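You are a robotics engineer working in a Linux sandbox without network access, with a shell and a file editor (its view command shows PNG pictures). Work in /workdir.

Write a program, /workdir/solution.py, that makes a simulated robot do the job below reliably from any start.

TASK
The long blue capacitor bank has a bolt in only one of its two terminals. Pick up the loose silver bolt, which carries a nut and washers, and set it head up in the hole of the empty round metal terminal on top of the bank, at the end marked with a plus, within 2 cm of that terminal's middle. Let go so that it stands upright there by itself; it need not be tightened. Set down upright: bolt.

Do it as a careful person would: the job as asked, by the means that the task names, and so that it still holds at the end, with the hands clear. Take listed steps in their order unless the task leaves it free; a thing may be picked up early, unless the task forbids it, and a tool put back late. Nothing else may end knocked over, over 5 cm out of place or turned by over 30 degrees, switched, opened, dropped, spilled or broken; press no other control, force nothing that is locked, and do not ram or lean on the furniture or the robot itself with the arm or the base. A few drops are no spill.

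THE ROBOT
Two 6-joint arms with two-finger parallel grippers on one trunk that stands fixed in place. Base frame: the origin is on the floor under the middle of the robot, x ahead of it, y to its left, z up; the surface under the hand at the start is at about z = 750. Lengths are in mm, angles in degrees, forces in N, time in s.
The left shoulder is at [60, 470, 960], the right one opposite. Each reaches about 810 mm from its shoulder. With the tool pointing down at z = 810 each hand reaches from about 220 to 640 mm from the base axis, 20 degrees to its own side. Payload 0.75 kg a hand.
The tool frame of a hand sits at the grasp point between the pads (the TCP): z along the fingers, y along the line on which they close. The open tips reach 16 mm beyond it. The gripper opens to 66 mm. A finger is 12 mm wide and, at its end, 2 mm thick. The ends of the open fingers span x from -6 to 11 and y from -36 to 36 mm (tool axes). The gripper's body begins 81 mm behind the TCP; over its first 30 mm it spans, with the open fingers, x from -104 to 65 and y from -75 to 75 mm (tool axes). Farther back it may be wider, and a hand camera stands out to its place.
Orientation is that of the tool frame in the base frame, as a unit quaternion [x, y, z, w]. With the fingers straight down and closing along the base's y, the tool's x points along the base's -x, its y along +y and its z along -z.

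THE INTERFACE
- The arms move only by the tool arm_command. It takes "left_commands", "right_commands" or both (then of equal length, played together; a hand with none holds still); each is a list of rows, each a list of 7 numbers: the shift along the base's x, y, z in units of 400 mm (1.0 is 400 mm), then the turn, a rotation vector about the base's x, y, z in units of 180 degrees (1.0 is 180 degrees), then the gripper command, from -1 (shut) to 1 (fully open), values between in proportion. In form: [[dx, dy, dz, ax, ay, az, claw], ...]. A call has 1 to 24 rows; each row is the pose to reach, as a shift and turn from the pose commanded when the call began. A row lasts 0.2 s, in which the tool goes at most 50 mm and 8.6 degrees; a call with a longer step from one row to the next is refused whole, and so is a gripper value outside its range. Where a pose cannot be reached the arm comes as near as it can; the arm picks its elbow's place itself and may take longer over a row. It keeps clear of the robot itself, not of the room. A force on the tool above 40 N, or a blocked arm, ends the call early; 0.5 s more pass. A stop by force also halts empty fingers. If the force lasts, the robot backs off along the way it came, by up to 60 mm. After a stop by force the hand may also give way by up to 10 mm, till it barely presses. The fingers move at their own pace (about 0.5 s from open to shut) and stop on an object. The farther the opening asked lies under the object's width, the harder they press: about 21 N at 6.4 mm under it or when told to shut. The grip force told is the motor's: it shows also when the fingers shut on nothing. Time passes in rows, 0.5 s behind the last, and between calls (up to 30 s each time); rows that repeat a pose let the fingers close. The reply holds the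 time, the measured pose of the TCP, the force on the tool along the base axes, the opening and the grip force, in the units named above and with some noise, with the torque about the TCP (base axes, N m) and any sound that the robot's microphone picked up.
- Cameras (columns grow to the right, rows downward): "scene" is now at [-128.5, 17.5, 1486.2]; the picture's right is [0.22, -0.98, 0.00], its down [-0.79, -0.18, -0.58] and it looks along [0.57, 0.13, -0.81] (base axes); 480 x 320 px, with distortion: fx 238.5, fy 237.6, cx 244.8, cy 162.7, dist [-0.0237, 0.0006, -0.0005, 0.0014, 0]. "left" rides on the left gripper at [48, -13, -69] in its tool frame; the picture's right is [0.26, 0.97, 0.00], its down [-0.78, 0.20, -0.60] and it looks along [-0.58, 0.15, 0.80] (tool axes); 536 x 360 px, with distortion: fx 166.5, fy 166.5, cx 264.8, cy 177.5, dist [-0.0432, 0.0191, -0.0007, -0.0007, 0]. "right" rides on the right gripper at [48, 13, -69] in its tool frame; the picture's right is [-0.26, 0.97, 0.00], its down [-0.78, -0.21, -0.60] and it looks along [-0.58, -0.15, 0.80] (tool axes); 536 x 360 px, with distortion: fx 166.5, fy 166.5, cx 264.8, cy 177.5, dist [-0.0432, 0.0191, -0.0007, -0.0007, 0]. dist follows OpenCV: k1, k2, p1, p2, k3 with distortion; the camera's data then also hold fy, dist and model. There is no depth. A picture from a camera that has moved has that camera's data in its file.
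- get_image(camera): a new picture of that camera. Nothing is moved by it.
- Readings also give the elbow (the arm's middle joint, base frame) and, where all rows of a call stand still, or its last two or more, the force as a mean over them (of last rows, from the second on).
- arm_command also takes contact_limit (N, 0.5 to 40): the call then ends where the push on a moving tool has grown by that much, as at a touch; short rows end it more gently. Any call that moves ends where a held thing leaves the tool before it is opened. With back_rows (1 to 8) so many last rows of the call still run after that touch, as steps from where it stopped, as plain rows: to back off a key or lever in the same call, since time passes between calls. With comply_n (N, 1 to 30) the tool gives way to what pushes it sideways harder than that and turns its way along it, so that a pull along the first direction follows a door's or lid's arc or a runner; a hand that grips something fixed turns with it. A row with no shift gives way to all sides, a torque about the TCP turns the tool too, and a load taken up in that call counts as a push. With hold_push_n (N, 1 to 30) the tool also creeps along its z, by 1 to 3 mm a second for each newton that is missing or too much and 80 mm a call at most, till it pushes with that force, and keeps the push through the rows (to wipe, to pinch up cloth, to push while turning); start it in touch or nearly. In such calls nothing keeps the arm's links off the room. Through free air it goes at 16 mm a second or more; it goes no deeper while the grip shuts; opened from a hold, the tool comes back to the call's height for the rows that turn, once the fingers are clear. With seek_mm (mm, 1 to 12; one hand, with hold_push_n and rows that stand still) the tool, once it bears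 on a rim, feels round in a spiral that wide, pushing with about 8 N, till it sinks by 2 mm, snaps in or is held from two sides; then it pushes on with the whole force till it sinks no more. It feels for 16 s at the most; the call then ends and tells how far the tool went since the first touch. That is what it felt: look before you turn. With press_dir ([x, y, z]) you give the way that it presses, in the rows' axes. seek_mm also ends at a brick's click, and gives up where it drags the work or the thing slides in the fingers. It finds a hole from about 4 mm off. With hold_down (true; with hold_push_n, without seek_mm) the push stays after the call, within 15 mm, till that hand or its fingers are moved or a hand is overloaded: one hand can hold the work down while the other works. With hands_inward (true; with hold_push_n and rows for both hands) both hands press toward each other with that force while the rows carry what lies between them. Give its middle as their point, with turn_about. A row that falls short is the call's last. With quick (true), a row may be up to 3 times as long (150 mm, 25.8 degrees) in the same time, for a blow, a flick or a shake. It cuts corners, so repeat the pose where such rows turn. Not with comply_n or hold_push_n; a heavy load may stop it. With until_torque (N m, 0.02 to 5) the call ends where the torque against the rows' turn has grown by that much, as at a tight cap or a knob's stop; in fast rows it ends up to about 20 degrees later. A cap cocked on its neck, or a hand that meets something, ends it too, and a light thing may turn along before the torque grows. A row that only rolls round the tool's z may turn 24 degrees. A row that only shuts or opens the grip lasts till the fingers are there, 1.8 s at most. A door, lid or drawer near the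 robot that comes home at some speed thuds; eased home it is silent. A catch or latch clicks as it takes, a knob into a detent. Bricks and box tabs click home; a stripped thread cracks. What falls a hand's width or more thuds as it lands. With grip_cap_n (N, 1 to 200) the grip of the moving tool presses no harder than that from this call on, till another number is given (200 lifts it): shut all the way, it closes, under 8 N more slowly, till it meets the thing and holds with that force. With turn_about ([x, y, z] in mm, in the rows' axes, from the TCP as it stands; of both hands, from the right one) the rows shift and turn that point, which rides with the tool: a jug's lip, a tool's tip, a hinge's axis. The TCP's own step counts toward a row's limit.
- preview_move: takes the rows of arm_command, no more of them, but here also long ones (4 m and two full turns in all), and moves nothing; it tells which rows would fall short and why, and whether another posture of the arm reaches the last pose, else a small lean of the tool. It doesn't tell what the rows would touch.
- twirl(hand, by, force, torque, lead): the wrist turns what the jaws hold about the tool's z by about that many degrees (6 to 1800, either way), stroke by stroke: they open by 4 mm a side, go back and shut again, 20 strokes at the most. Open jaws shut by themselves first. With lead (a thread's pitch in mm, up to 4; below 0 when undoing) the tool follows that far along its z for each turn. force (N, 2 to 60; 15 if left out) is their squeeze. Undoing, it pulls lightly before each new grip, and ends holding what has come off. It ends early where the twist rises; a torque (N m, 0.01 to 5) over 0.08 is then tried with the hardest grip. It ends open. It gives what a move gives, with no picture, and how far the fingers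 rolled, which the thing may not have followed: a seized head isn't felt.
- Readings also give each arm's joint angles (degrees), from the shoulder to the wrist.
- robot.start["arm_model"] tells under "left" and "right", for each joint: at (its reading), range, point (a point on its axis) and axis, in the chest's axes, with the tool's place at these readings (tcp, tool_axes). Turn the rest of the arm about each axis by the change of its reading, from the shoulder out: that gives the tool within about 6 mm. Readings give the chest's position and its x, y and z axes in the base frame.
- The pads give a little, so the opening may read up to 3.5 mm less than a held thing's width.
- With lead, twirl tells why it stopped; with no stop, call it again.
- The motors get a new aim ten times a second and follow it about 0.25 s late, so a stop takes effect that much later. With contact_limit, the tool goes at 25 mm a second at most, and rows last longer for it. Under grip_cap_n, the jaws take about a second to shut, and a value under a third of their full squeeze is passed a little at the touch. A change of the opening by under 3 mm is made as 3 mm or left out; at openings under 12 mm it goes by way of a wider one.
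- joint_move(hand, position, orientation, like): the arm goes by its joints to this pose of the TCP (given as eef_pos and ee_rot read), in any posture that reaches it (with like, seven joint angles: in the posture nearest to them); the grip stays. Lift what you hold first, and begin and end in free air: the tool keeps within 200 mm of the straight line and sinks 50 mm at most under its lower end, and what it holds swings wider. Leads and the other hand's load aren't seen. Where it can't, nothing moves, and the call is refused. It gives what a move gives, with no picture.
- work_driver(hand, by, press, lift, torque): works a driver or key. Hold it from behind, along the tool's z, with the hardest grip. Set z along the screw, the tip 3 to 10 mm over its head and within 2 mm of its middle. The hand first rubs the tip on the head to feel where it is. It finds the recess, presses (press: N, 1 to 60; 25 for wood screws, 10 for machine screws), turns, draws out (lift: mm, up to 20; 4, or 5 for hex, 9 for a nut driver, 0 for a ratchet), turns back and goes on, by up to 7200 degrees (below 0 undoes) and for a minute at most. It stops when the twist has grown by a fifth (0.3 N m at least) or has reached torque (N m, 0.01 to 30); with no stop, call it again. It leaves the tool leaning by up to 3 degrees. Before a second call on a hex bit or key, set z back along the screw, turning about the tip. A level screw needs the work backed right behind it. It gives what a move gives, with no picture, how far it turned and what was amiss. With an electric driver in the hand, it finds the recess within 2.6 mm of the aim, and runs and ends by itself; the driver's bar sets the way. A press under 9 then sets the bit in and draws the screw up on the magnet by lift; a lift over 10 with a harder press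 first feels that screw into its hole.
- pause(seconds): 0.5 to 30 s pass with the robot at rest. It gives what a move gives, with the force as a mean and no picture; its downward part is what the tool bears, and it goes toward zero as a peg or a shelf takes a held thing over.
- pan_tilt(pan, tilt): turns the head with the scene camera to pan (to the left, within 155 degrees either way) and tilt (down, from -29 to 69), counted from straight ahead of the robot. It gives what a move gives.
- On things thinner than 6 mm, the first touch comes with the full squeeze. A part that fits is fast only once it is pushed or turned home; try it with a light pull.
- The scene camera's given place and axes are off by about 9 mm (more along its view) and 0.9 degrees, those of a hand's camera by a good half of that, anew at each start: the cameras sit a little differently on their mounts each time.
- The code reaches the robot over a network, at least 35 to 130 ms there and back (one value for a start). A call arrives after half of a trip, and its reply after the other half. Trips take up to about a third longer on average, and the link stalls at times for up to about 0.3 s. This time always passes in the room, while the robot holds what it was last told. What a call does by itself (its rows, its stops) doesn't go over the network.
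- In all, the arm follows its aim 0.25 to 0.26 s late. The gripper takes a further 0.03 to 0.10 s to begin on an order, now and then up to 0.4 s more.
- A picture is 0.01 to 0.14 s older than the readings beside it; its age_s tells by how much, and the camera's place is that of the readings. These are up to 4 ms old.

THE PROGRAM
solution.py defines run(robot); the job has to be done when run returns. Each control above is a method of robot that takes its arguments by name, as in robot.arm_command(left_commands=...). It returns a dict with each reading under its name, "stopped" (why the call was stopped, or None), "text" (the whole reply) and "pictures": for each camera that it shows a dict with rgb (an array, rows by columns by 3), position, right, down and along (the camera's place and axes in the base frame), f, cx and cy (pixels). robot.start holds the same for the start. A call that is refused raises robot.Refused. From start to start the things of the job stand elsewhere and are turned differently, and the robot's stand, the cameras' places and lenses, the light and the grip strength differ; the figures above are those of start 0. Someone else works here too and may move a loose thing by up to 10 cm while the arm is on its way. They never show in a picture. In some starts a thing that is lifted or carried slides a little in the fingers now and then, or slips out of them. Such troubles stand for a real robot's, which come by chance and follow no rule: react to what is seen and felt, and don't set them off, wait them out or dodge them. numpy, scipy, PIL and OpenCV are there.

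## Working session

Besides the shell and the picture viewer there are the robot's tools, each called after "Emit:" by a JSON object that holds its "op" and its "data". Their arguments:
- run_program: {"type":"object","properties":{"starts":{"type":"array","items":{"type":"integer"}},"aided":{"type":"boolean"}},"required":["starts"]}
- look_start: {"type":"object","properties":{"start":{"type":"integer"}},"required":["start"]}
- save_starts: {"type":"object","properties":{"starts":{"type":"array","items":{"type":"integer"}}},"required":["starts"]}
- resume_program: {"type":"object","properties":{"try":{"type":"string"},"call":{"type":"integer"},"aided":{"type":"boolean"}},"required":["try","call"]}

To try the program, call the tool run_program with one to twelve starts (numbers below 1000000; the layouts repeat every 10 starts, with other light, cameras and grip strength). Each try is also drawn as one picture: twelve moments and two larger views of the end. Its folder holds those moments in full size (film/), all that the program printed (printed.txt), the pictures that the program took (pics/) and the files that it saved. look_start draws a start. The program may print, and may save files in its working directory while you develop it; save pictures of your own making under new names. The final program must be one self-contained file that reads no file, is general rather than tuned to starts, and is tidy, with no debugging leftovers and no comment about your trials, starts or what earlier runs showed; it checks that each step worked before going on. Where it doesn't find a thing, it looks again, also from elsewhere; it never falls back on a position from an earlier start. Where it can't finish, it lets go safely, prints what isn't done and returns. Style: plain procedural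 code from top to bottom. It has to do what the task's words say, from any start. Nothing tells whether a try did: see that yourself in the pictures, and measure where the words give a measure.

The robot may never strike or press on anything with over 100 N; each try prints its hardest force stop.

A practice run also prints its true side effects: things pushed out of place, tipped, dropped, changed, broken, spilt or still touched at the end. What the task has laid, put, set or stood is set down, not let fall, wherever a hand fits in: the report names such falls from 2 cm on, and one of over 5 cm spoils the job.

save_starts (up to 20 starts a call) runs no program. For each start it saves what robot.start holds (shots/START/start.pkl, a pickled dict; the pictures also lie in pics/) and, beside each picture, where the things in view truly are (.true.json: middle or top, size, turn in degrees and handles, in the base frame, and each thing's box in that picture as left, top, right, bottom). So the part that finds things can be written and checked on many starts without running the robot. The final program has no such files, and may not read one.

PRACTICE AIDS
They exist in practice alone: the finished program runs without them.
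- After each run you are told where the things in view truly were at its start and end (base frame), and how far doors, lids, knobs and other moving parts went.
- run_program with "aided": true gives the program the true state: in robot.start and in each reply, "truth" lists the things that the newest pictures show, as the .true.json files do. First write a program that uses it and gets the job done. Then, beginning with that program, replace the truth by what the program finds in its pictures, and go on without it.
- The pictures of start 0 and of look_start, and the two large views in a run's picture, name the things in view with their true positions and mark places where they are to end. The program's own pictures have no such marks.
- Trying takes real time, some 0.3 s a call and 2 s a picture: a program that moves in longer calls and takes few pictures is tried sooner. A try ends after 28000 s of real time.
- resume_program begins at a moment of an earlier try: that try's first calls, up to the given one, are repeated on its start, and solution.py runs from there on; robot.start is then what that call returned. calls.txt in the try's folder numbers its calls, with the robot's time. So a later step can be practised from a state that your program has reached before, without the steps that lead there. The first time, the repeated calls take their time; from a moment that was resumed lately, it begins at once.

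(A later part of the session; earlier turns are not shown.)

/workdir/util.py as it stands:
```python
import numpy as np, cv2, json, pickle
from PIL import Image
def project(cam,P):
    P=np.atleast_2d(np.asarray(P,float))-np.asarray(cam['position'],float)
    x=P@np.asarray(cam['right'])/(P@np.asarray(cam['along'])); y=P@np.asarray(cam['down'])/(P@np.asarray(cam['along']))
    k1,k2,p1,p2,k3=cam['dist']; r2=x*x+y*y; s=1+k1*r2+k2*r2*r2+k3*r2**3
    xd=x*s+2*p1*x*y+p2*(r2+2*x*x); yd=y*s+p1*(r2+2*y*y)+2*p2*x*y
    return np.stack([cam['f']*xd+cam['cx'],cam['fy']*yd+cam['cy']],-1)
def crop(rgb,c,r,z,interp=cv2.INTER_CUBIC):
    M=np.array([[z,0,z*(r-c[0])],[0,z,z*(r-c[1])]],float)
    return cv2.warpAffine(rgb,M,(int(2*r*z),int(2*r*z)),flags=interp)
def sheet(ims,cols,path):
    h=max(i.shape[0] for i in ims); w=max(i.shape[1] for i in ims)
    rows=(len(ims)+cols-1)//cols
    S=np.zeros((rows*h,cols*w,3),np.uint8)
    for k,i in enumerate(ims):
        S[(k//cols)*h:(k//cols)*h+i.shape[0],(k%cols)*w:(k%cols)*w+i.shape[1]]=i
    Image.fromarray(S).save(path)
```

View /workdir/z.png

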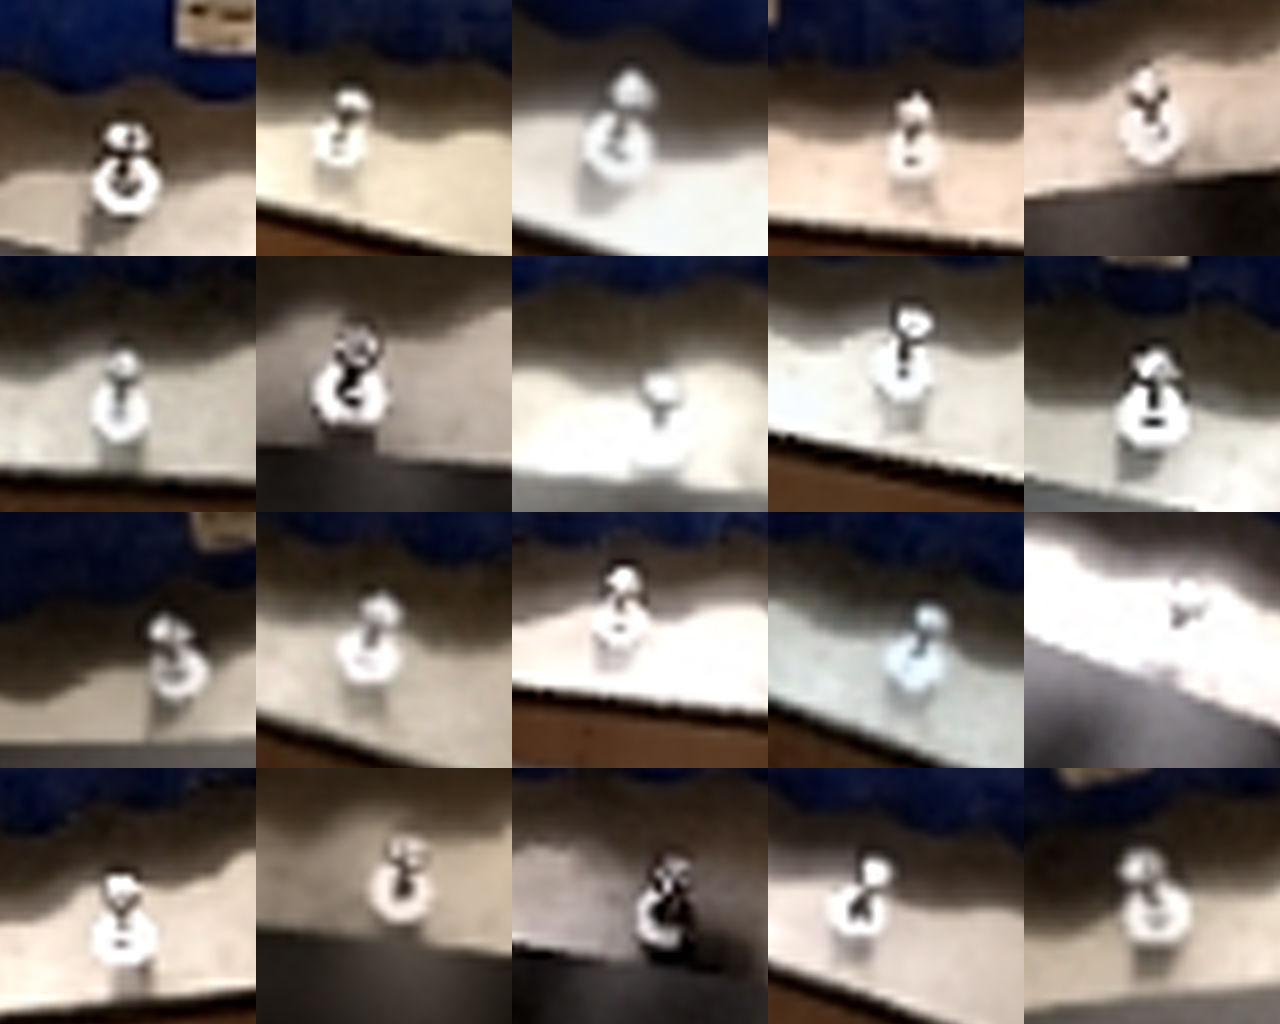

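View /workdir/z2.png

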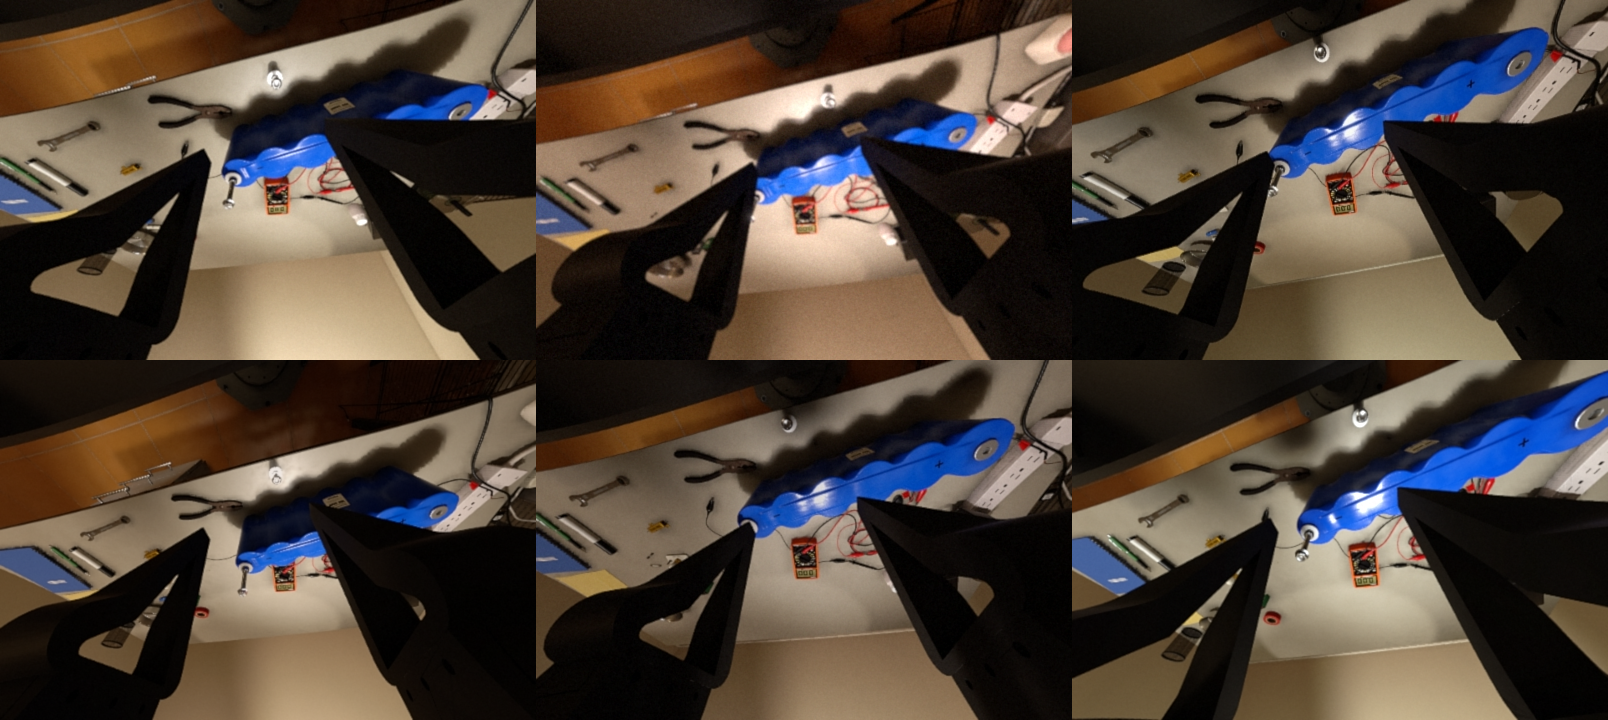

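```bash
cd /workdir; cat > z.py <<'E'
from util import *
from scipy.spatial.transform import Rotation as R
np.set_printoptions(precision=2,suppress=True,linewidth=200)
for i in range(20):
    s=pickle.load(open(f'shots/{i}/start.pkl','rb'))
    for h in ['left','right']:
        c=s['pictures'][h]; Rt=R.from_quat(s[h+'_ee_rot']).as_matrix()
        print(i,h,Rt.T@(c['position']-s[h+'_eef_pos']),Rt.T@c['right'],Rt.T@c['along'],c['f'],c['cx'],c['cy'],c['dist'][:2],c['rgb'].shape,s[h+'_ee_rot'],s[h+'_opening'])
ims=[]
for i in range(12):
    s=pickle.load(open(f'shots/{i}/start.pkl','rb')); c=s['pictures']['left']
    ims.append(c['rgb'])
sheet(ims,3,'z2.png')
E
python3 z.py
```

```text
0 left [ 47.14 -12.59 -69.6 ] [ 0.26  0.97 -0.  ] [-0.58  0.15  0.8 ] 166.5 264.8 177.5 [-0.04  0.02] (360, 536, 3) [-0.001, 1.0, 0.003, -0.003] 65.9
0 right [ 48.35  12.7  -68.52] [-0.26  0.97  0.  ] [-0.58 -0.15  0.8 ] 166.5 264.8 177.5 [-0.04  0.02] (360, 536, 3) [0.0, 1.0, 0.0, -0.004] 65.9
1 left [ 47.82 -12.58 -69.49] [ 0.26  0.97 -0.  ] [-0.58  0.15  0.8 ] 166.5 264.8 177.5 [-0.04  0.02] (360, 536, 3) [0.0, 1.0, 0.003, -0.003] 65.9
1 right [ 47.42  12.87 -68.68] [-0.26  0.97 -0.  ] [-0.58 -0.15  0.8 ] 166.5 264.8 177.5 [-0.04  0.02] (360, 536, 3) [-0.001, 1.0, -0.006, -0.004] 65.9
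2 left [ 47.83 -12.46 -69.24] [0.26 0.97 0.  ] [-0.58  0.15  0.8 ] 166.5 264.8 177.5 [-0.04  0.02] (360, 536, 3) [0.001, 1.0, 0.001, -0.004] 65.9
2 right [ 47.45  12.97 -68.87] [-0.26  0.97  0.  ] [-0.58 -0.15  0.8 ] 166.5 264.8 177.5 [-0.04  0.02] (360, 536, 3) [-0.001, 1.0, -0.006, -0.002] 65.9
3 left [ 47.4  -11.96 -69.45] [ 0.25  0.97 -0.  ] [-0.58  0.15  0.8 ] 166.5 264.8 177.5 [-0.04  0.02] (360, 536, 3) [0.0, 1.0, 0.001, -0.005] 66.0
3 right [ 47.11  12.31 -68.63] [-0.26  0.97 -0.  ] [-0.58 -0.15  0.8 ] 166.5 264.8 177.5 [-0.04  0.02] (360, 536, 3) [0.001, 1.0, 0.0, -0.005] 66.0
4 left [ 47.36 -12.68 -69.4 ] [ 0.26  0.97 -0.  ] [-0.58  0.15  0.8 ] 166.5 264.8 177.5 [-0.04  0.02] (360, 536, 3) [0.0, 1.0, 0.003, -0.004] 65.9
4 right [ 48.12  12.23 -68.59] [-0.26  0.97 -0.  ] [-0.58 -0.15  0.8 ] 166.5 264.8 177.5 [-0.04  0.02] (360, 536, 3) [-0.001, 1.0, -0.007, -0.004] 65.9
5 left [ 47.29 -12.64 -69.42] [ 0.26  0.97 -0.  ] [-0.57  0.15  0.8 ] 166.5 264.8 177.5 [-0.04  0.02] (360, 536, 3) [0.001, 1.0, 0.004, -0.003] 66.1
5 right [ 48.02  12.17 -68.47] [-0.26  0.97 -0.  ] [-0.58 -0.15  0.8 ] 166.5 264.8 177.5 [-0.04  0.02] (360, 536, 3) [-0.001, 1.0, -0.006, -0.004] 66.1
6 left [ 47.16 -13.12 -69.58] [ 0.26  0.97 -0.  ] [-0.58  0.15  0.8 ] 166.5 264.8 177.5 [-0.04  0.02] (360, 536, 3) [0.0, 1.0, 0.002, -0.004] 66.0
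6 right [ 48.12  12.34 -68.5 ] [-0.26  0.97 -0.  ] [-0.58 -0.15  0.8 ] 166.5 264.8 177.5 [-0.04  0.02] (360, 536, 3) [-0.001, 1.0, -0.007, -0.004] 66.0
7 left [ 48.13 -12.38 -69.29] [ 0.26  0.97 -0.  ] [-0.58  0.15  0.8 ] 166.5 264.8 177.5 [-0.04  0.02] (360, 536, 3) [0.001, 1.0, 0.003, -0.004] 66.1
7 right [ 47.51  12.74 -68.7 ] [-0.25  0.97 -0.  ] [-0.58 -0.15  0.8 ] 166.5 264.8 177.5 [-0.04  0.02] (360, 536, 3) [0.0, 1.0, -0.007, -0.003] 66.1
8 left [ 48.23 -12.88 -69.79] [ 0.26  0.97 -0.  ] [-0.58  0.15  0.8 ] 166.5 264.8 177.5 [-0.04  0.02] (360, 536, 3) [0.001, 1.0, 0.003, -0.004] 65.9
8 right [ 47.98  13.04 -68.5 ] [-0.26  0.97 -0.  ] [-0.58 -0.15  0.8 ] 166.5 264.8 177.5 [-0.04  0.02] (360, 536, 3) [-0.001, 1.0, -0.007, -0.003] 65.9
9 left [ 47.25 -12.03 -69.61] [ 0.25  0.97 -0.  ] [-0.58  0.15  0.8 ] 166.5 264.8 177.5 [-0.04  0.02] (360, 536, 3) [0.002, 1.0, -0.001, -0.005] 66.0
9 right [ 47.4   12.35 -68.15] [-0.26  0.97 -0.  ] [-0.58 -0.15  0.8 ] 166.5 264.8 177.5 [-0.04  0.02] (360, 536, 3) [-0.002, 1.0, -0.001, -0.004] 66.0
10 left [ 47.42 -12.9  -69.52] [ 0.26  0.97 -0.  ] [-0.57  0.15  0.8 ] 166.5 264.8 177.5 [-0.04  0.02] (360, 536, 3) [0.0, 1.0, 0.0, -0.003] 65.9
10 right [ 48.25  12.4  -68.82] [-0.26  0.97  0.  ] [-0.57 -0.15  0.8 ] 166.5 264.8 177.5 [-0.04  0.02] (360, 536, 3) [0.0, 1.0, 0.0, -0.004] 65.9
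11 left [ 47.72 -12.94 -69.62] [0.26 0.97 0.  ] [-0.58  0.15  0.8 ] 166.5 264.8 177.5 [-0.04  0.02] (360, 536, 3) [0.0, 1.0, 0.004, -0.003] 65.9
11 right [ 47.99  12.73 -68.7 ] [-0.26  0.97 -0.  ] [-0.58 -0.15  0.8 ] 166.5 264.8 177.5 [-0.04  0.02] (360, 536, 3) [-0.001, 1.0, -0.007, -0.003] 65.9
12 left [ 47.99 -13.16 -69.24] [ 0.26  0.97 -0.  ] [-0.58  0.15  0.8 ] 166.5 264.8 177.5 [-0.04  0.02] (360, 536, 3) [0.001, 1.0, 0.001, -0.003] 65.9
12 right [ 47.98  13.07 -68.47] [-0.26  0.97  0.  ] [-0.58 -0.15  0.8 ] 166.5 264.8 177.5 [-0.04  0.02] (360, 536, 3) [-0.001, 1.0, -0.006, -0.003] 65.9
13 left [ 47.03 -12.37 -69.7 ] [0.26 0.97 0.  ] [-0.58  0.15  0.8 ] 166.5 264.8 177.5 [-0.04  0.02] (360, 536, 3) [0.001, 1.0, 0.003, -0.004] 65.9
13 right [ 47.41  12.21 -68.43] [-0.26  0.97  0.  ] [-0.58 -0.15  0.8 ] 166.5 264.8 177.5 [-0.04  0.02] (360, 536, 3) [0.001, 1.0, 0.0, -0.005] 65.9
14 left [ 48.36 -12.48 -69.49] [0.26 0.97 0.  ] [-0.58  0.15  0.8 ] 166.5 264.8 177.5 [-0.04  0.02] (360, 536, 3) [0.0, 1.0, 0.003, -0.004] 65.9
14 right [ 47.92  13.23 -68.81] [-0.26  0.97 -0.  ] [-0.58 -0.15  0.8 ] 166.5 264.8 177.5 [-0.04  0.02] (360, 536, 3) [-0.001, 1.0, -0.007, -0.004] 65.9
15 left [ 47.53 -12.54 -69.32] [0.26 0.97 0.  ] [-0.58  0.15  0.8 ] 166.5 264.8 177.5 [-0.04  0.02] (360, 536, 3) [0.001, 1.0, 0.004, -0.004] 65.9
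15 right [ 47.59  12.37 -68.87] [-0.26  0.97  0.  ] [-0.58 -0.15  0.8 ] 166.5 264.8 177.5 [-0.04  0.02] (360, 536, 3) [-0.001, 1.0, -0.006, -0.003] 65.9
16 left [ 47.42 -12.32 -69.47] [ 0.25  0.97 -0.  ] [-0.58  0.15  0.8 ] 166.5 264.8 177.5 [-0.04  0.02] (360, 536, 3) [0.0, 1.0, 0.002, -0.003] 65.9
16 right [ 47.82  11.83 -68.49] [-0.26  0.97 -0.  ] [-0.58 -0.15  0.8 ] 166.5 264.8 177.5 [-0.04  0.02] (360, 536, 3) [-0.001, 1.0, -0.007, -0.004] 65.9
17 left [ 47.39 -12.42 -69.37] [ 0.26  0.97 -0.  ] [-0.58  0.15  0.8 ] 166.5 264.8 177.5 [-0.04  0.02] (360, 536, 3) [0.001, 1.0, 0.002, -0.003] 66.0
17 right [ 47.55  12.34 -68.6 ] [-0.25  0.97  0.  ] [-0.58 -0.15  0.8 ] 166.5 264.8 177.5 [-0.04  0.02] (360, 536, 3) [0.0, 1.0, -0.007, -0.004] 66.0
18 left [ 47.93 -12.12 -69.47] [ 0.25  0.97 -0.  ] [-0.58  0.15  0.8 ] 166.5 264.8 177.5 [-0.04  0.02] (360, 536, 3) [0.001, 1.0, 0.002, -0.004] 66.0
18 right [ 47.31  12.78 -68.58] [-0.26  0.97 -0.  ] [-0.58 -0.15  0.8 ] 166.5 264.8 177.5 [-0.04  0.02] (360, 536, 3) [0.0, 1.0, -0.006, -0.003] 66.0
19 left [ 47.86 -12.82 -69.27] [0.26 0.97 0.  ] [-0.58  0.15  0.8 ] 166.5 264.8 177.5 [-0.04  0.02] (360, 536, 3) [0.0, 1.0, 0.002, -0.004] 66.1
19 right [ 47.7   13.15 -68.45] [-0.26  0.97 -0.  ] [-0.58 -0.15  0.8 ] 166.5 264.8 177.5 [-0.04  0.02] (360, 536, 3) [-0.002, 1.0, -0.001, -0.004] 66.1
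```

View /workdir/z2.png

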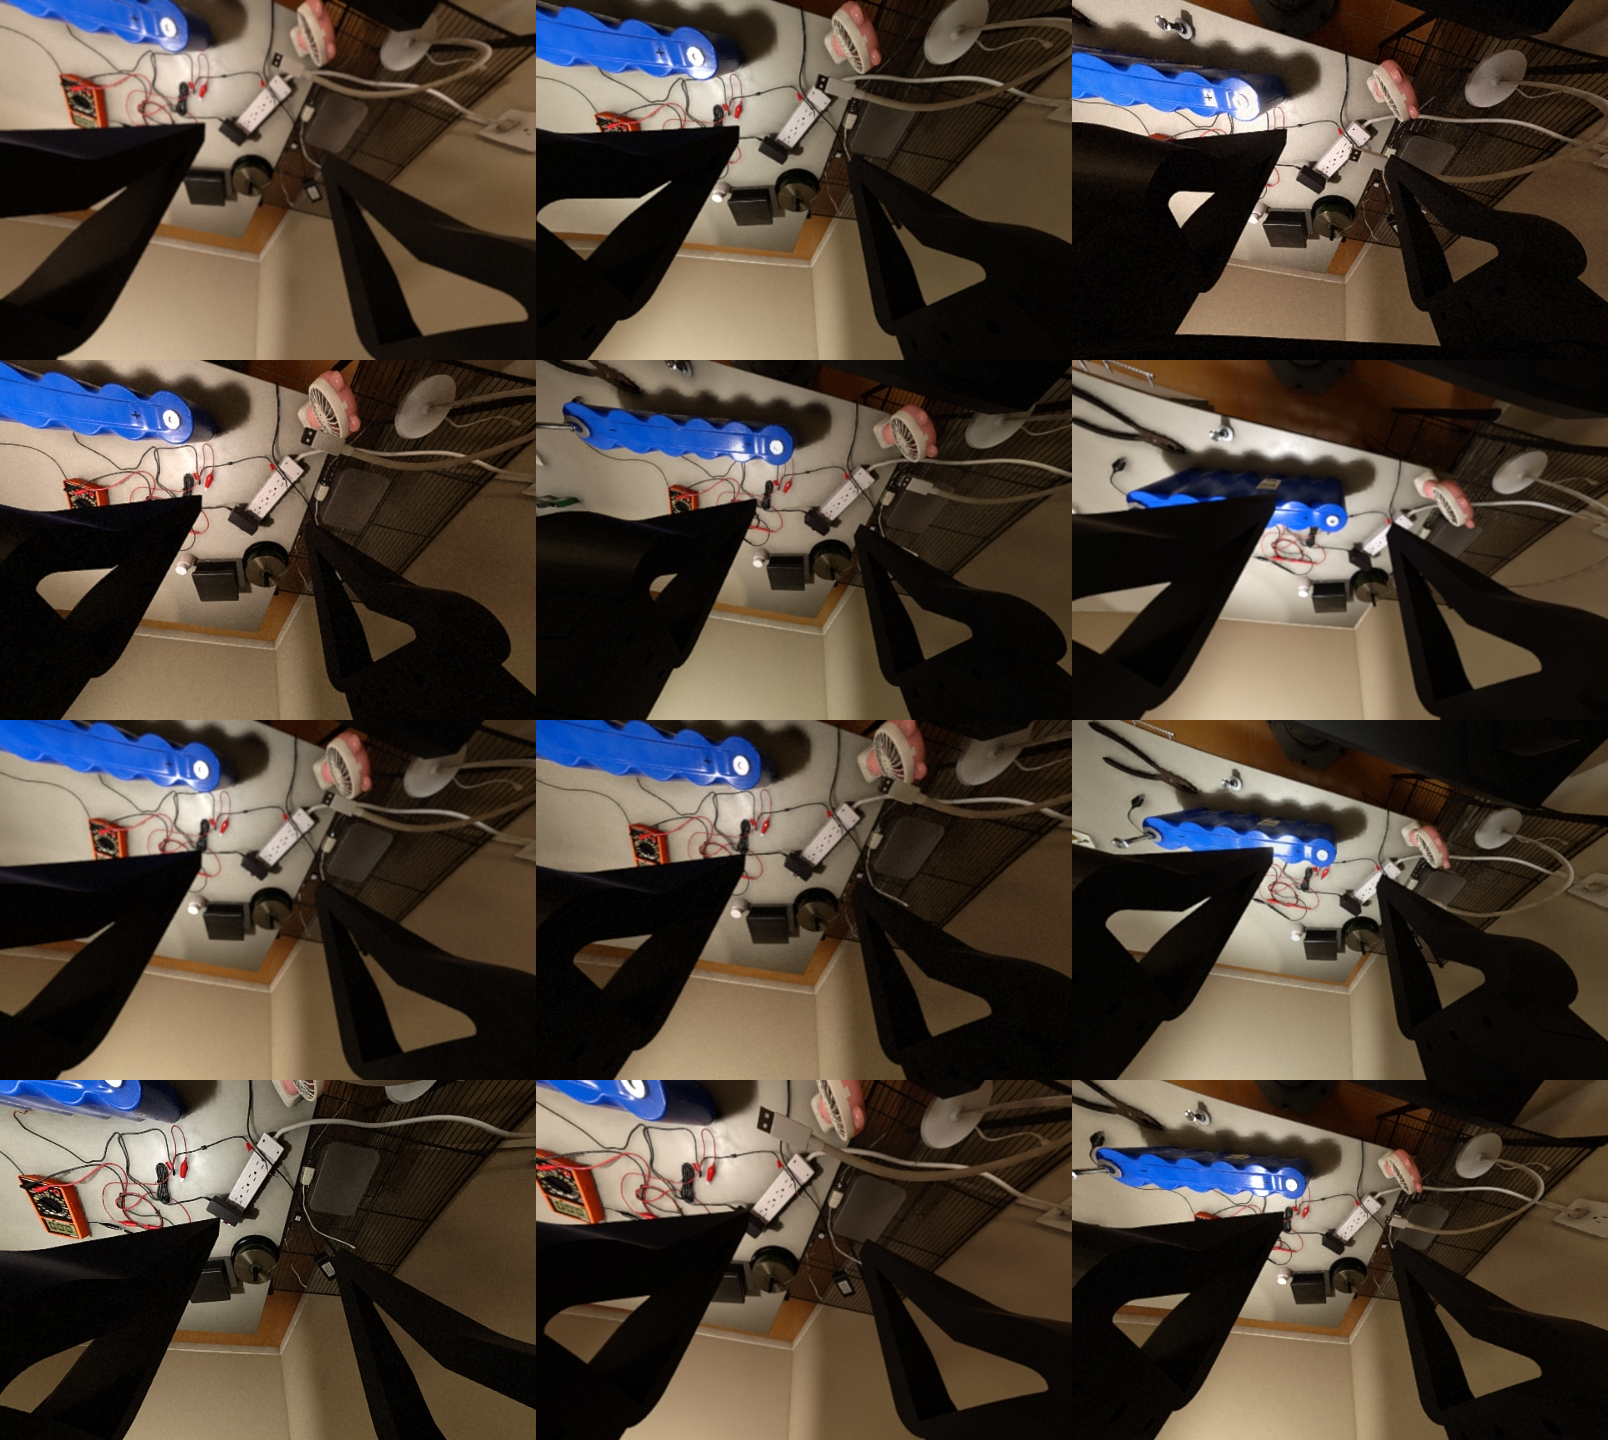

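Emit:
{"op": "look_start", "data": {"start": 4}}

```text
clock: 0.0
left_eef_pos: [320.9, 269.0, 1125.1]
left_ee_rot: [0.0, 1.0, 0.003, -0.004]
left_force: [-0.9, 0.7, -0.5]
left_torque: [-0.02, -0.02, 0.04]
left_opening: 65.9
left_gripper_force: 0.0
left_joint angles: [37.6, -4.2, 0.0, 82.4, 0.0, 102.3, 37.5]
left_elbow: [89.9, 446.9, 1264.2]
right_eef_pos: [288.9, -23.1, 1041.2]
right_ee_rot: [-0.001, 1.0, -0.007, -0.004]
right_force: [1.2, -0.3, -0.3]
right_torque: [0.04, -0.04, 0.02]
right_opening: 65.9
right_gripper_force: 0.1
right_joint angles: [62.9, 32.5, 0.0, 46.0, 0.0, 102.4, 62.8]
right_elbow: [155.9, -281.9, 1180.8]
chest position: [0.1, -0.1, 960.1]
chest axes: [[1.0, -0.0002, 0.0], [0.0002, 1.0, 0.0], [0.0, 0.0, 1.0]]
head pan, tilt: [-7.8, 59.4]
pictures: runs/002_start4/pics/000_scene.png, runs/002_start4/pics/000_right.png, runs/002_start4/pics/000_left.png
```

```bash
cd /workdir; cat > solution.py <<'E'
import numpy as np, pickle, time
from scipy.spatial.transform import Rotation as R
DOWN=R.from_quat([0,1,0,0])
def run(robot):
    S={'r':robot.start}
    log=[]
    def go(hand,pos,rot,grip=1,step=40,**kw):
        r=S['r']; p=np.array(r[hand+'_eef_pos']); q=R.from_quat(r[hand+'_ee_rot'])
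        d=np.array(pos,float)-p; w=(rot*q.inv()).as_rotvec(degrees=True)
        n=int(max(np.ceil(np.linalg.norm(d)/step),np.ceil(np.linalg.norm(w)/8),1))
        rows=[[*(d*k/n/400),*(w*k/n/180),grip] for k in range(1,n+1)]
        t=time.time()
        r=robot.arm_command(**{hand+'_commands':rows},**kw); S['r']=r
        print(hand,'->',np.round(pos),'got',r[hand+'_eef_pos'],'rot err',np.round((rot*R.from_quat(r[hand+'_ee_rot']).inv()).as_rotvec(degrees=True),1),r['stopped'],list(r['pictures']),r[hand+'_force'],round(time.time()-t,1))
        return r
    def snap(cam):
        r=robot.get_image(camera=cam); print('snap',cam,[k for k in r]); log.append((cam,r,S['r'])); return r
    T={t['name']:t for t in robot.start['truth']} if isinstance(robot.start['truth'],list) else None
    print(robot.start['truth'] if T is None else list(T))
    b=np.array([248,105,776.]); term=np.array([310,210,893.])
    go('left',[330,210,1020],DOWN); print(S['r']['text']); snap('left')
    go('left',[310,210,950],DOWN); snap('left')
    go('left',[310,210,920],DOWN); snap('left')
    go('left',[310,210,980],DOWN)
    tilt=R.from_euler('y',-20,degrees=True)*DOWN
    go('left',[248,105,980],tilt); snap('left')
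    go('left',[248,105,880],tilt); snap('left')
    go('left',[248,105,840],tilt); snap('left'); snap('scene')
    side=R.from_euler('z',90,degrees=True)*R.from_euler('y',-10,degrees=True)*DOWN
    go('right',[260,-150,1040],side); 
    go('right',[260,-100,960],side); snap('right')
    pickle.dump(log,open('log.pkl','wb'))
E
```

```text
(no output)
```

Emit:
{"op": "run_program", "data": {"starts": [0], "aided": true}}

```text
start 0: the program ran to its end; ended at 13 s after 17 calls; force stops 0; side effects: none; picture: runs/003_start0/film.png
truly, at the start (base frame, mm): plus terminal bolt middle [248.0, 105.0, 776.0], turned -128.0 degrees; supercapacitor bank middle [335.0, 49.0, 821.0], turned -82.0 degrees; load resistor middle [380.0, -430.0, 757.0], turned -78.0 degrees; test lamp middle [500.0, -450.0, 771.0], turned -98.0 degrees; glass fuse middle [470.0, -535.0, 753.0], turned -65.0 degrees; spanner middle [270.0, -500.0, 754.0], turned -82.0 degrees; ceramic fuse middle [510.0, -547.0, 753.0], turned -105.0 degrees; fan rotor middle [246.0, 428.0, 858.0], turned to -0.0 degrees (shut 0.0, open 360.0); marker pen middle [370.0, -640.0, 759.0], turned 7.0 degrees; nine-volt battery middle [620.0, -415.0, 774.0], turned -80.0 degrees; hand fan middle [246.0, 428.0, 831.0], turned 51.0 degrees; round battery middle [600.0, -540.0, 757.0], turned -82.0 degrees; black alligator clip lever middle [352.0, -260.0, 756.0], turned to -0.0 degrees (shut 0.0, open 38.0); nine-volt battery middle [632.0, -465.0, 774.0], turned -105.0 degrees; black alligator clip middle [359.0, -257.0, 756.0], turned 138.0 degrees; minus terminal bolt middle [359.0, -117.0, 919.0], turned -82.0 degrees
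truly, at the end (base frame, mm): plus terminal bolt middle [248.0, 105.0, 776.0], turned -128.0 degrees; supercapacitor bank middle [335.0, 49.0, 821.0], turned -82.0 degrees; plus terminal nut middle [248.0, 105.0, 765.0], turned to 90.0 degrees (shut 0.0, open 7862.0); plus spring washer middle [248.0, 105.0, 761.0], slid to 0.3 (shut 0.0, open 28.0); plus terminal washer middle [248.0, 105.0, 758.0], slid to -0.2 (shut 0.0, open 27.0); minus terminal bolt middle [359.0, -117.0, 919.0], turned -82.0 degrees; minus terminal nut middle [359.0, -117.0, 900.0], turned to 90.0 degrees (shut 0.0, open 12470.0); minus spring washer middle [359.0, -117.0, 896.0], slid to 0.3 (shut 0.0, open 44.0); minus terminal washer middle [359.0, -117.0, 894.0], slid to -0.0 (shut 0.0, open 43.0); red clip lead middle [451.0, 140.0, 758.0]; pliers handle middle [267.0, -197.0, 756.0], turned to 5.0 degrees (shut 0.0, open 34.0); pliers middle [288.0, -199.0, 756.0], turned 81.0 degrees; red meter lead middle [468.0, 43.0, 764.0]; black meter lead middle [466.0, 22.0, 762.0]; black alligator clip lever middle [352.0, -260.0, 756.0], turned to -0.0 degrees (shut 0.0, open 38.0); adapter cord middle [488.0, 238.0, 771.0]
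truly, parts that move: fan rotor turns from 0 (shut) to 360 (open) degrees: -0 at the start, -0 to -0 on the way, -0 at the end; black alligator clip lever turns from 0 (shut) to 38 (open) degrees: -0 at the start, -0 to -0 on the way, -0 at the end; red alligator clip lever turns from 0 (shut) to 38 (open) degrees: -0 at the start, -0 to -0 on the way, -0 at the end; plus terminal washer slides from 0 (shut) to 27 (open) mm: -0.2 at the start, -0.2 to -0.2 on the way, -0.2 at the end; plus terminal nut turns from 0 (shut) to 7862 (open) degrees: 90 at the start, 90 to 90 on the way, 90 at the end; plus spring washer slides from 0 (shut) to 28 (open) mm: 0.3 at the start, 0.3 to 0.3 on the way, 0.3 at the end; fan button slides from 0 (shut) to 2 (open) mm: -0 at the start, -0 to -0 on the way, -0 at the end; minus terminal washer slides from 0 (shut) to 43 (open) mm: -0 at the start, -0 to -0 on the way, -0 at the end
['plus terminal bolt', 'supercapacitor bank', 'load resistor', 'test lamp', 'glass fuse', 'spanner', 'ceramic fuse', 'fan rotor', 'marker pen', 'nine-volt battery', 'hand fan', 'round battery', 'black alligator clip lever', 'black alligator clip', 'minus terminal bolt']
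left -> [ 330  210 1020] got [329.5, 214.0, 1024.4] rot err [-0.1  0.5 -0.1] None [] [2.5, -1.2, 6.2] 1.3
clock: 1.8
left_eef_pos: [329.5, 214.0, 1024.4]
left_ee_rot: [-0.001, 1.0, 0.001, 0.004]
left_force: [2.5, -1.2, 6.2]
left_torque: [0.26, 0.13, -0.05]
left_opening: 65.9
left_gripper_force: 0.1
left_joint angles: [43.7, 2.5, 0.0, 93.8, -0.3, 83.5, 43.8]
left_elbow: [113.0, 419.8, 1257.0]
right_eef_pos: [396.1, -469.5, 1036.5]
right_ee_rot: [0.001, 1.0, 0.0, -0.004]
right_force: [-0.4, 0.7, 0.3]
right_torque: [-0.14, 0.07, -0.03]
right_opening: 65.9
right_gripper_force: 0.0
right_joint angles: [0.1, -3.9, 0.0, 99.1, 0.0, 85.4, 0.1]
right_elbow: [99.0, -470.0, 1262.9]
left joints allow a turn about the tool's z of: [220.0, -130.0]
chest position: [-0.1, 0.2, 959.9]
chest axes: [[1.0, 0.0, 0.0], [0.0, 1.0, 0.0], [0.0, 0.0, 1.0]]
head pan, tilt: [12.5, 54.2]
snap left ['stopped', 'text', 'taken', 'truth', 'pictures']
left -> [310 210 950] got [310.8, 209.5, 950.3] rot err [0.2 0.1 0. ] None [] [1.5, -1.3, 5.8] 0.7
snap left ['stopped', 'text', 'taken', 'truth', 'pictures']
left -> [310 210 920] got [309.6, 209.2, 920.6] rot err [ 0.1 -0.1  0. ] None [] [2.7, -1.6, 6.1] 0.6
snap left ['stopped', 'text', 'taken', 'truth', 'pictures']
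left -> [310 210 980] got [306.2, 211.5, 962.4] rot err [-1.5 -1.5  0. ] None [] [0.1, 1.4, -8.5] 0.8
left -> [248 105 980] got [249.2, 104.1, 990.5] rot err [0.6 1.  0.6] None [] [-1.5, 8.9, -2.1] 1.1
snap left ['stopped', 'text', 'taken', 'truth', 'pictures']
left -> [248 105 880] got [248.0, 102.7, 886.3] rot err [0.7 0.4 0. ] None [] [0.5, -3.2, 6.6] 0.9
snap left ['stopped', 'text', 'taken', 'truth', 'pictures']
left -> [248 105 840] got [247.9, 104.8, 839.7] rot err [0.  0.1 0. ] None [] [1.1, -3.9, 5.9] 0.7
snap left ['stopped', 'text', 'taken', 'truth', 'pictures']
snap scene ['stopped', 'text', 'taken', 'truth', 'pictures']
right -> [ 260 -150 1040] got [260.5, -156.8, 1039.5] rot err [ 0.  -0.3  0.4] None [] [-6.3, -10.6, -5.2] 2.1
right -> [ 260 -100  960] got [258.7, -97.5, 961.9] rot err [-0.1 -0.1 -0.4] None [] [-4.8, -10.1, -0.7] 0.9
snap right ['stopped', 'text', 'taken', 'truth', 'pictures']
```

```bash
cd /workdir; ls -R runs/003_start0 | head -60; cat runs/003_start0/calls.txt | cut -c1-200; cat > z.py <<'E'
from util import *
import glob
ims=[np.array(Image.open(f).convert('RGB')) for f in sorted(glob.glob('runs/003_start0/pics/*.png'))]
print(sorted(glob.glob('runs/003_start0/pics/*.png')))
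sheet(ims[-8:],3,'z.png')
E
python3 z.py
```

```text
runs/003_start0:
calls.txt
film
film.png
log.pkl
pics
printed.txt
solution.py

runs/003_start0/film:
00_0s.png
01_0s.png
02_6s.png
03_6s.png
04_6s.png
05_6s.png
06_9s.png
07_9s.png
08_9s.png
09_9s.png
10_13s.png
11_13s.png

runs/003_start0/pics:
000_left.json
000_left.png
000_right.json
000_right.png
000_scene.json
000_scene.png
002_left.json
002_left.png
004_left.json
004_left.png
006_left.json
006_left.png
010_left.json
010_left.png
012_left.json
012_left.png
014_left.json
014_left.png
015_scene.json
015_scene.png
018_right.json
018_right.png
1 1.8 s arm_command
2 1.9 s get_image
3 2.9 s arm_command
4 2.9 s get_image
5 3.8 s arm_command
6 3.8 s get_image
7 4.9 s arm_command
8 6.5 s arm_command
9 6.6 s get_image
10 7.8 s arm_command
11 7.9 s get_image
12 8.9 s arm_command
13 8.9 s get_image
14 9.0 s get_image
15 12.1 s arm_command
16 13.2 s arm_command
17 13.3 s get_image
['runs/003_start0/pics/000_left.png', 'runs/003_start0/pics/000_right.png', 'runs/003_start0/pics/000_scene.png', 'runs/003_start0/pics/002_left.png', 'runs/003_start0/pics/004_left.png', 'runs/003_start0/pics/006_left.png', 'runs/003_start0/pics/010_left.png', 'runs/003_start0/pics/012_left.png', 'runs/003_start0/pics/014_left.png', 'runs/003_start0/pics/015_scene.png', 'runs/003_start0/pics/018_right.png']
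```

View /workdir/z.png

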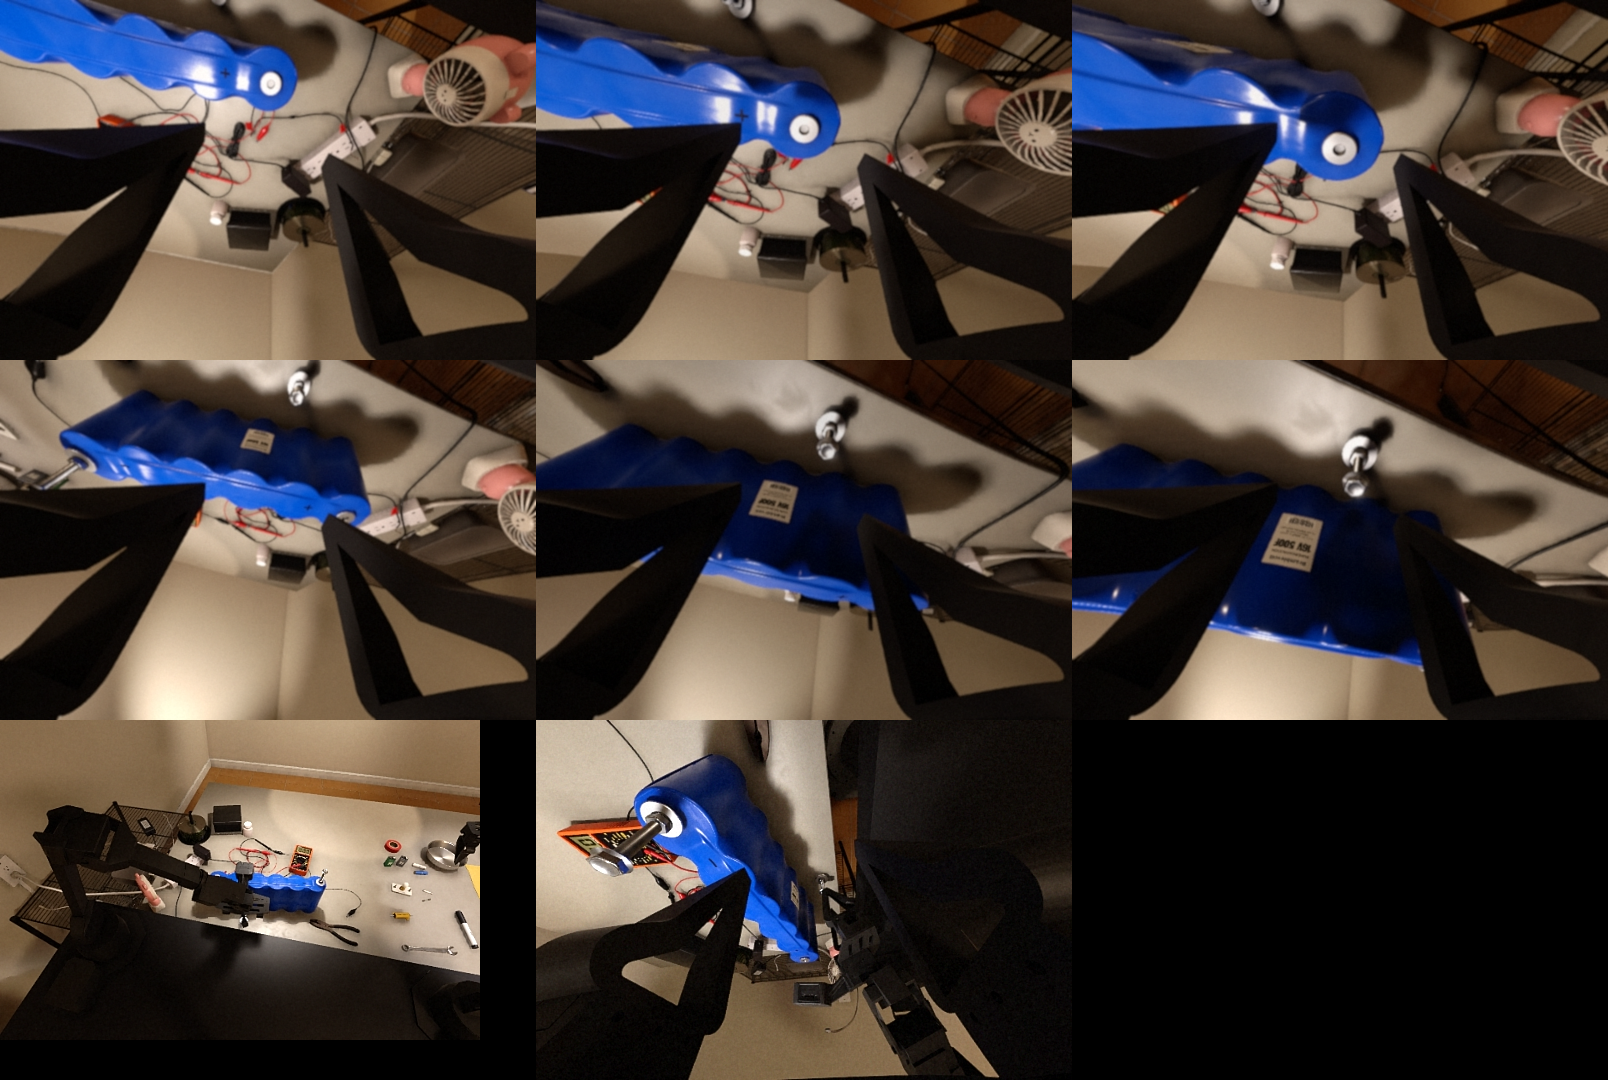

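```bash
cd /workdir; cat > z.py <<'E'
from util import *
log=pickle.load(open('runs/003_start0/log.pkl','rb'))
g=lambda k:log[k][1]['pictures'][log[k][0]]
ims=[crop(g(2)['rgb'],(267,147),40,6),crop(g(5)['rgb'],(288,103),48,5),crop(g(7)['rgb'],(100,120),60,4),crop(g(7)['rgb'],(290,165),24,10),crop(g(7)['rgb'],(310,230),120,2),crop(g(6)['rgb'],(240,175),48,5)]
sheet(ims,3,'z.png')
for k in (5,7):
  for t in log[k][1]['truth']:
    if 'terminal' in t['name'] or 'washer' in t['name'] or 'bank' in t['name']: print(t)
print(log[5][1]['text'],log[5][1]['taken'])
for k in range(3): print(project(g(k),[310,210,893]))
for k in range(3,6): print(project(g(k),[[248,105,802],[248,105,757]]))
E
python3 z.py
```

```text
{'name': 'plus terminal bolt', 'centre': [248.0, 105.0, 776.0], 'size': [18.0, 18.0, 52.0], 'yaw': -128.0, 'tilt': 0, 'foot_top_z': [750.0, 802.0]}
{'name': 'supercapacitor bank', 'centre': [335.0, 49.0, 821.0], 'size': [374.0, 62.0, 143.0], 'yaw': -82.0, 'tilt': 0, 'foot_top_z': [750.0, 893.0]}
{'name': 'plus terminal nut', 'centre': [248.0, 105.0, 765.0], 'handles': [[248.0, 105.0, 765.0]], 'moves': 'turns', 'axis': [0.0, 0.0, 1.0], 'pivot': [248.0, 105.0, 758.0], 'now': 90.0, 'shut_open': [0.0, 7862.0]}
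{'name': 'plus spring washer', 'centre': [248.0, 105.0, 761.0], 'moves': 'slides', 'axis': [0.0, 0.0, 1.0], 'now': 0.3, 'shut_open': [0.0, 28.0]}
{'name': 'plus terminal washer', 'centre': [248.0, 105.0, 758.0], 'moves': 'slides', 'axis': [0.0, 0.0, 1.0], 'now': -0.2, 'shut_open': [0.0, 27.0]}
{'name': 'minus terminal washer', 'centre': [359.0, -117.0, 894.0], 'moves': 'slides', 'axis': [0.0, 0.0, 1.0], 'now': -0.0, 'shut_open': [0.0, 43.0]}
{'name': 'minus terminal bolt', 'centre': [359.0, -117.0, 919.0], 'size': [18.0, 18.0, 68.0], 'yaw': -82.0, 'tilt': 0, 'foot_top_z': [885.0, 953.0]}
{'name': 'plus terminal bolt', 'centre': [248.0, 105.0, 776.0], 'size': [18.0, 18.0, 52.0], 'yaw': -128.0, 'tilt': 0, 'foot_top_z': [750.0, 802.0]}
{'name': 'supercapacitor bank', 'centre': [335.0, 49.0, 821.0], 'size': [374.0, 62.0, 143.0], 'yaw': -82.0, 'tilt': 0, 'foot_top_z': [750.0, 893.0]}
{'name': 'plus terminal nut', 'centre': [248.0, 105.0, 765.0], 'handles': [[248.0, 105.0, 765.0]], 'moves': 'turns', 'axis': [0.0, 0.0, 1.0], 'pivot': [248.0, 105.0, 758.0], 'now': 90.0, 'shut_open': [0.0, 7862.0]}
{'name': 'plus spring washer', 'centre': [248.0, 105.0, 761.0], 'moves': 'slides', 'axis': [0.0, 0.0, 1.0], 'now': 0.3, 'shut_open': [0.0, 28.0]}
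{'name': 'plus terminal washer', 'centre': [248.0, 105.0, 758.0], 'moves': 'slides', 'axis': [0.0, 0.0, 1.0], 'now': -0.2, 'shut_open': [0.0, 27.0]}
{'name': 'minus terminal bolt', 'centre': [359.0, -117.0, 919.0], 'size': [18.0, 18.0, 68.0], 'yaw': -82.0, 'tilt': 0, 'foot_top_z': [885.0, 953.0]}
{'name': 'minus terminal nut', 'centre': [359.0, -117.0, 900.0], 'handles': [[359.0, -117.0, 900.0]], 'moves': 'turns', 'axis': [0.0, 0.0, 1.0], 'pivot': [359.0, -117.0, 893.0], 'now': 90.0, 'shut_open': [0.0, 12470.0]}
{'name': 'minus spring washer', 'centre': [359.0, -117.0, 896.0], 'moves': 'slides', 'axis': [0.0, 0.0, 1.0], 'now': 0.3, 'shut_open': [0.0, 44.0]}
{'name': 'minus terminal washer', 'centre': [359.0, -117.0, 894.0], 'moves': 'slides', 'axis': [0.0, 0.0, 1.0], 'now': -0.0, 'shut_open': [0.0, 43.0]}
taken 
[[266.33315669  87.7981267 ]]
[[266.15848255 131.58911277]]
[[266.16096536 150.36190684]]
[[282.81506697  37.18262842]
 [284.16343078  24.50326534]]
[[278.21067254  89.27262019]
 [280.76154569  64.62661229]]
[[270.30357616 125.86514382]
 [274.19983302  89.00505187]]
```

View /workdir/z.png

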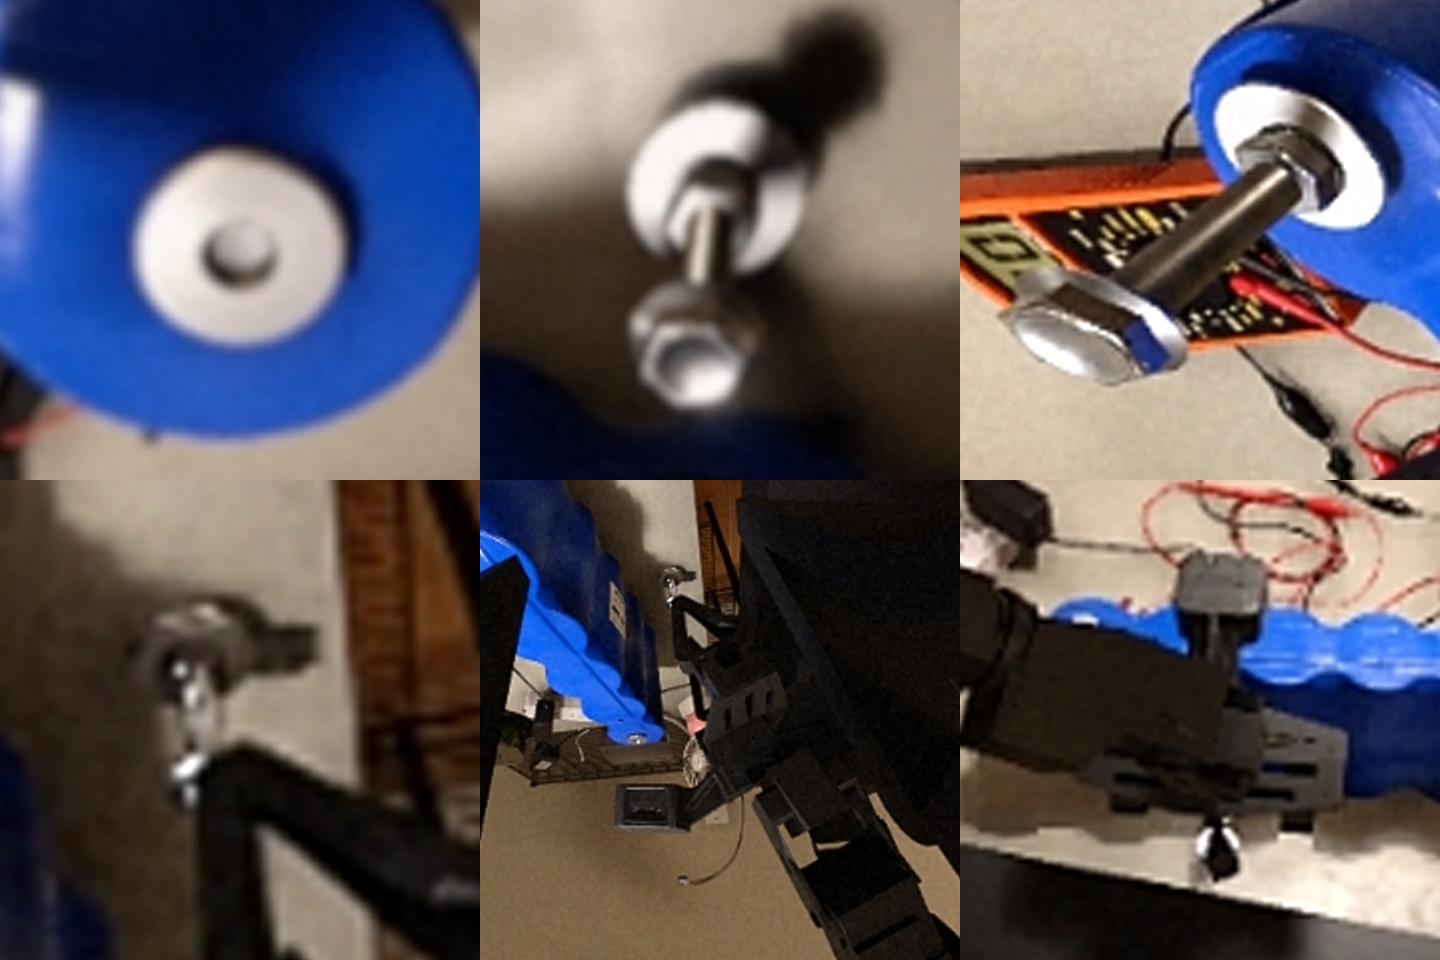

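```bash
cd /workdir; cat > z.py <<'E'
from util import *
from scipy.spatial.transform import Rotation as R
np.set_printoptions(precision=1,suppress=True,linewidth=200)
ims=[]
for i in [0,3,8,9,10,13]:
    s=pickle.load(open(f'shots/{i}/start.pkl','rb')); c=s['pictures']['left']
    Rt=R.from_quat(s['left_ee_rot']).as_matrix(); p=np.array(s['left_eef_pos'])
    g=(255*(c['rgb']/255.)**0.5).astype(np.uint8)
    M=np.array([[3,0,-3*150],[0,3,-3*100]],float); im=cv2.warpAffine(g,M,(720,330),flags=cv2.INTER_CUBIC)
    for x in (-6,6):
        for y in (-33,33):
            for z in (16,0):
                u=project(c,p+Rt@np.array([x,y,z]))[0]
                cv2.circle(im,(int(3*(u[0]-150)),int(3*(u[1]-100))),3,(0,255,0) if z else (255,0,0),-1)
    ims.append(im)
sheet(ims,2,'z.png')
E
python3 z.py
```

```text
(no output)
```

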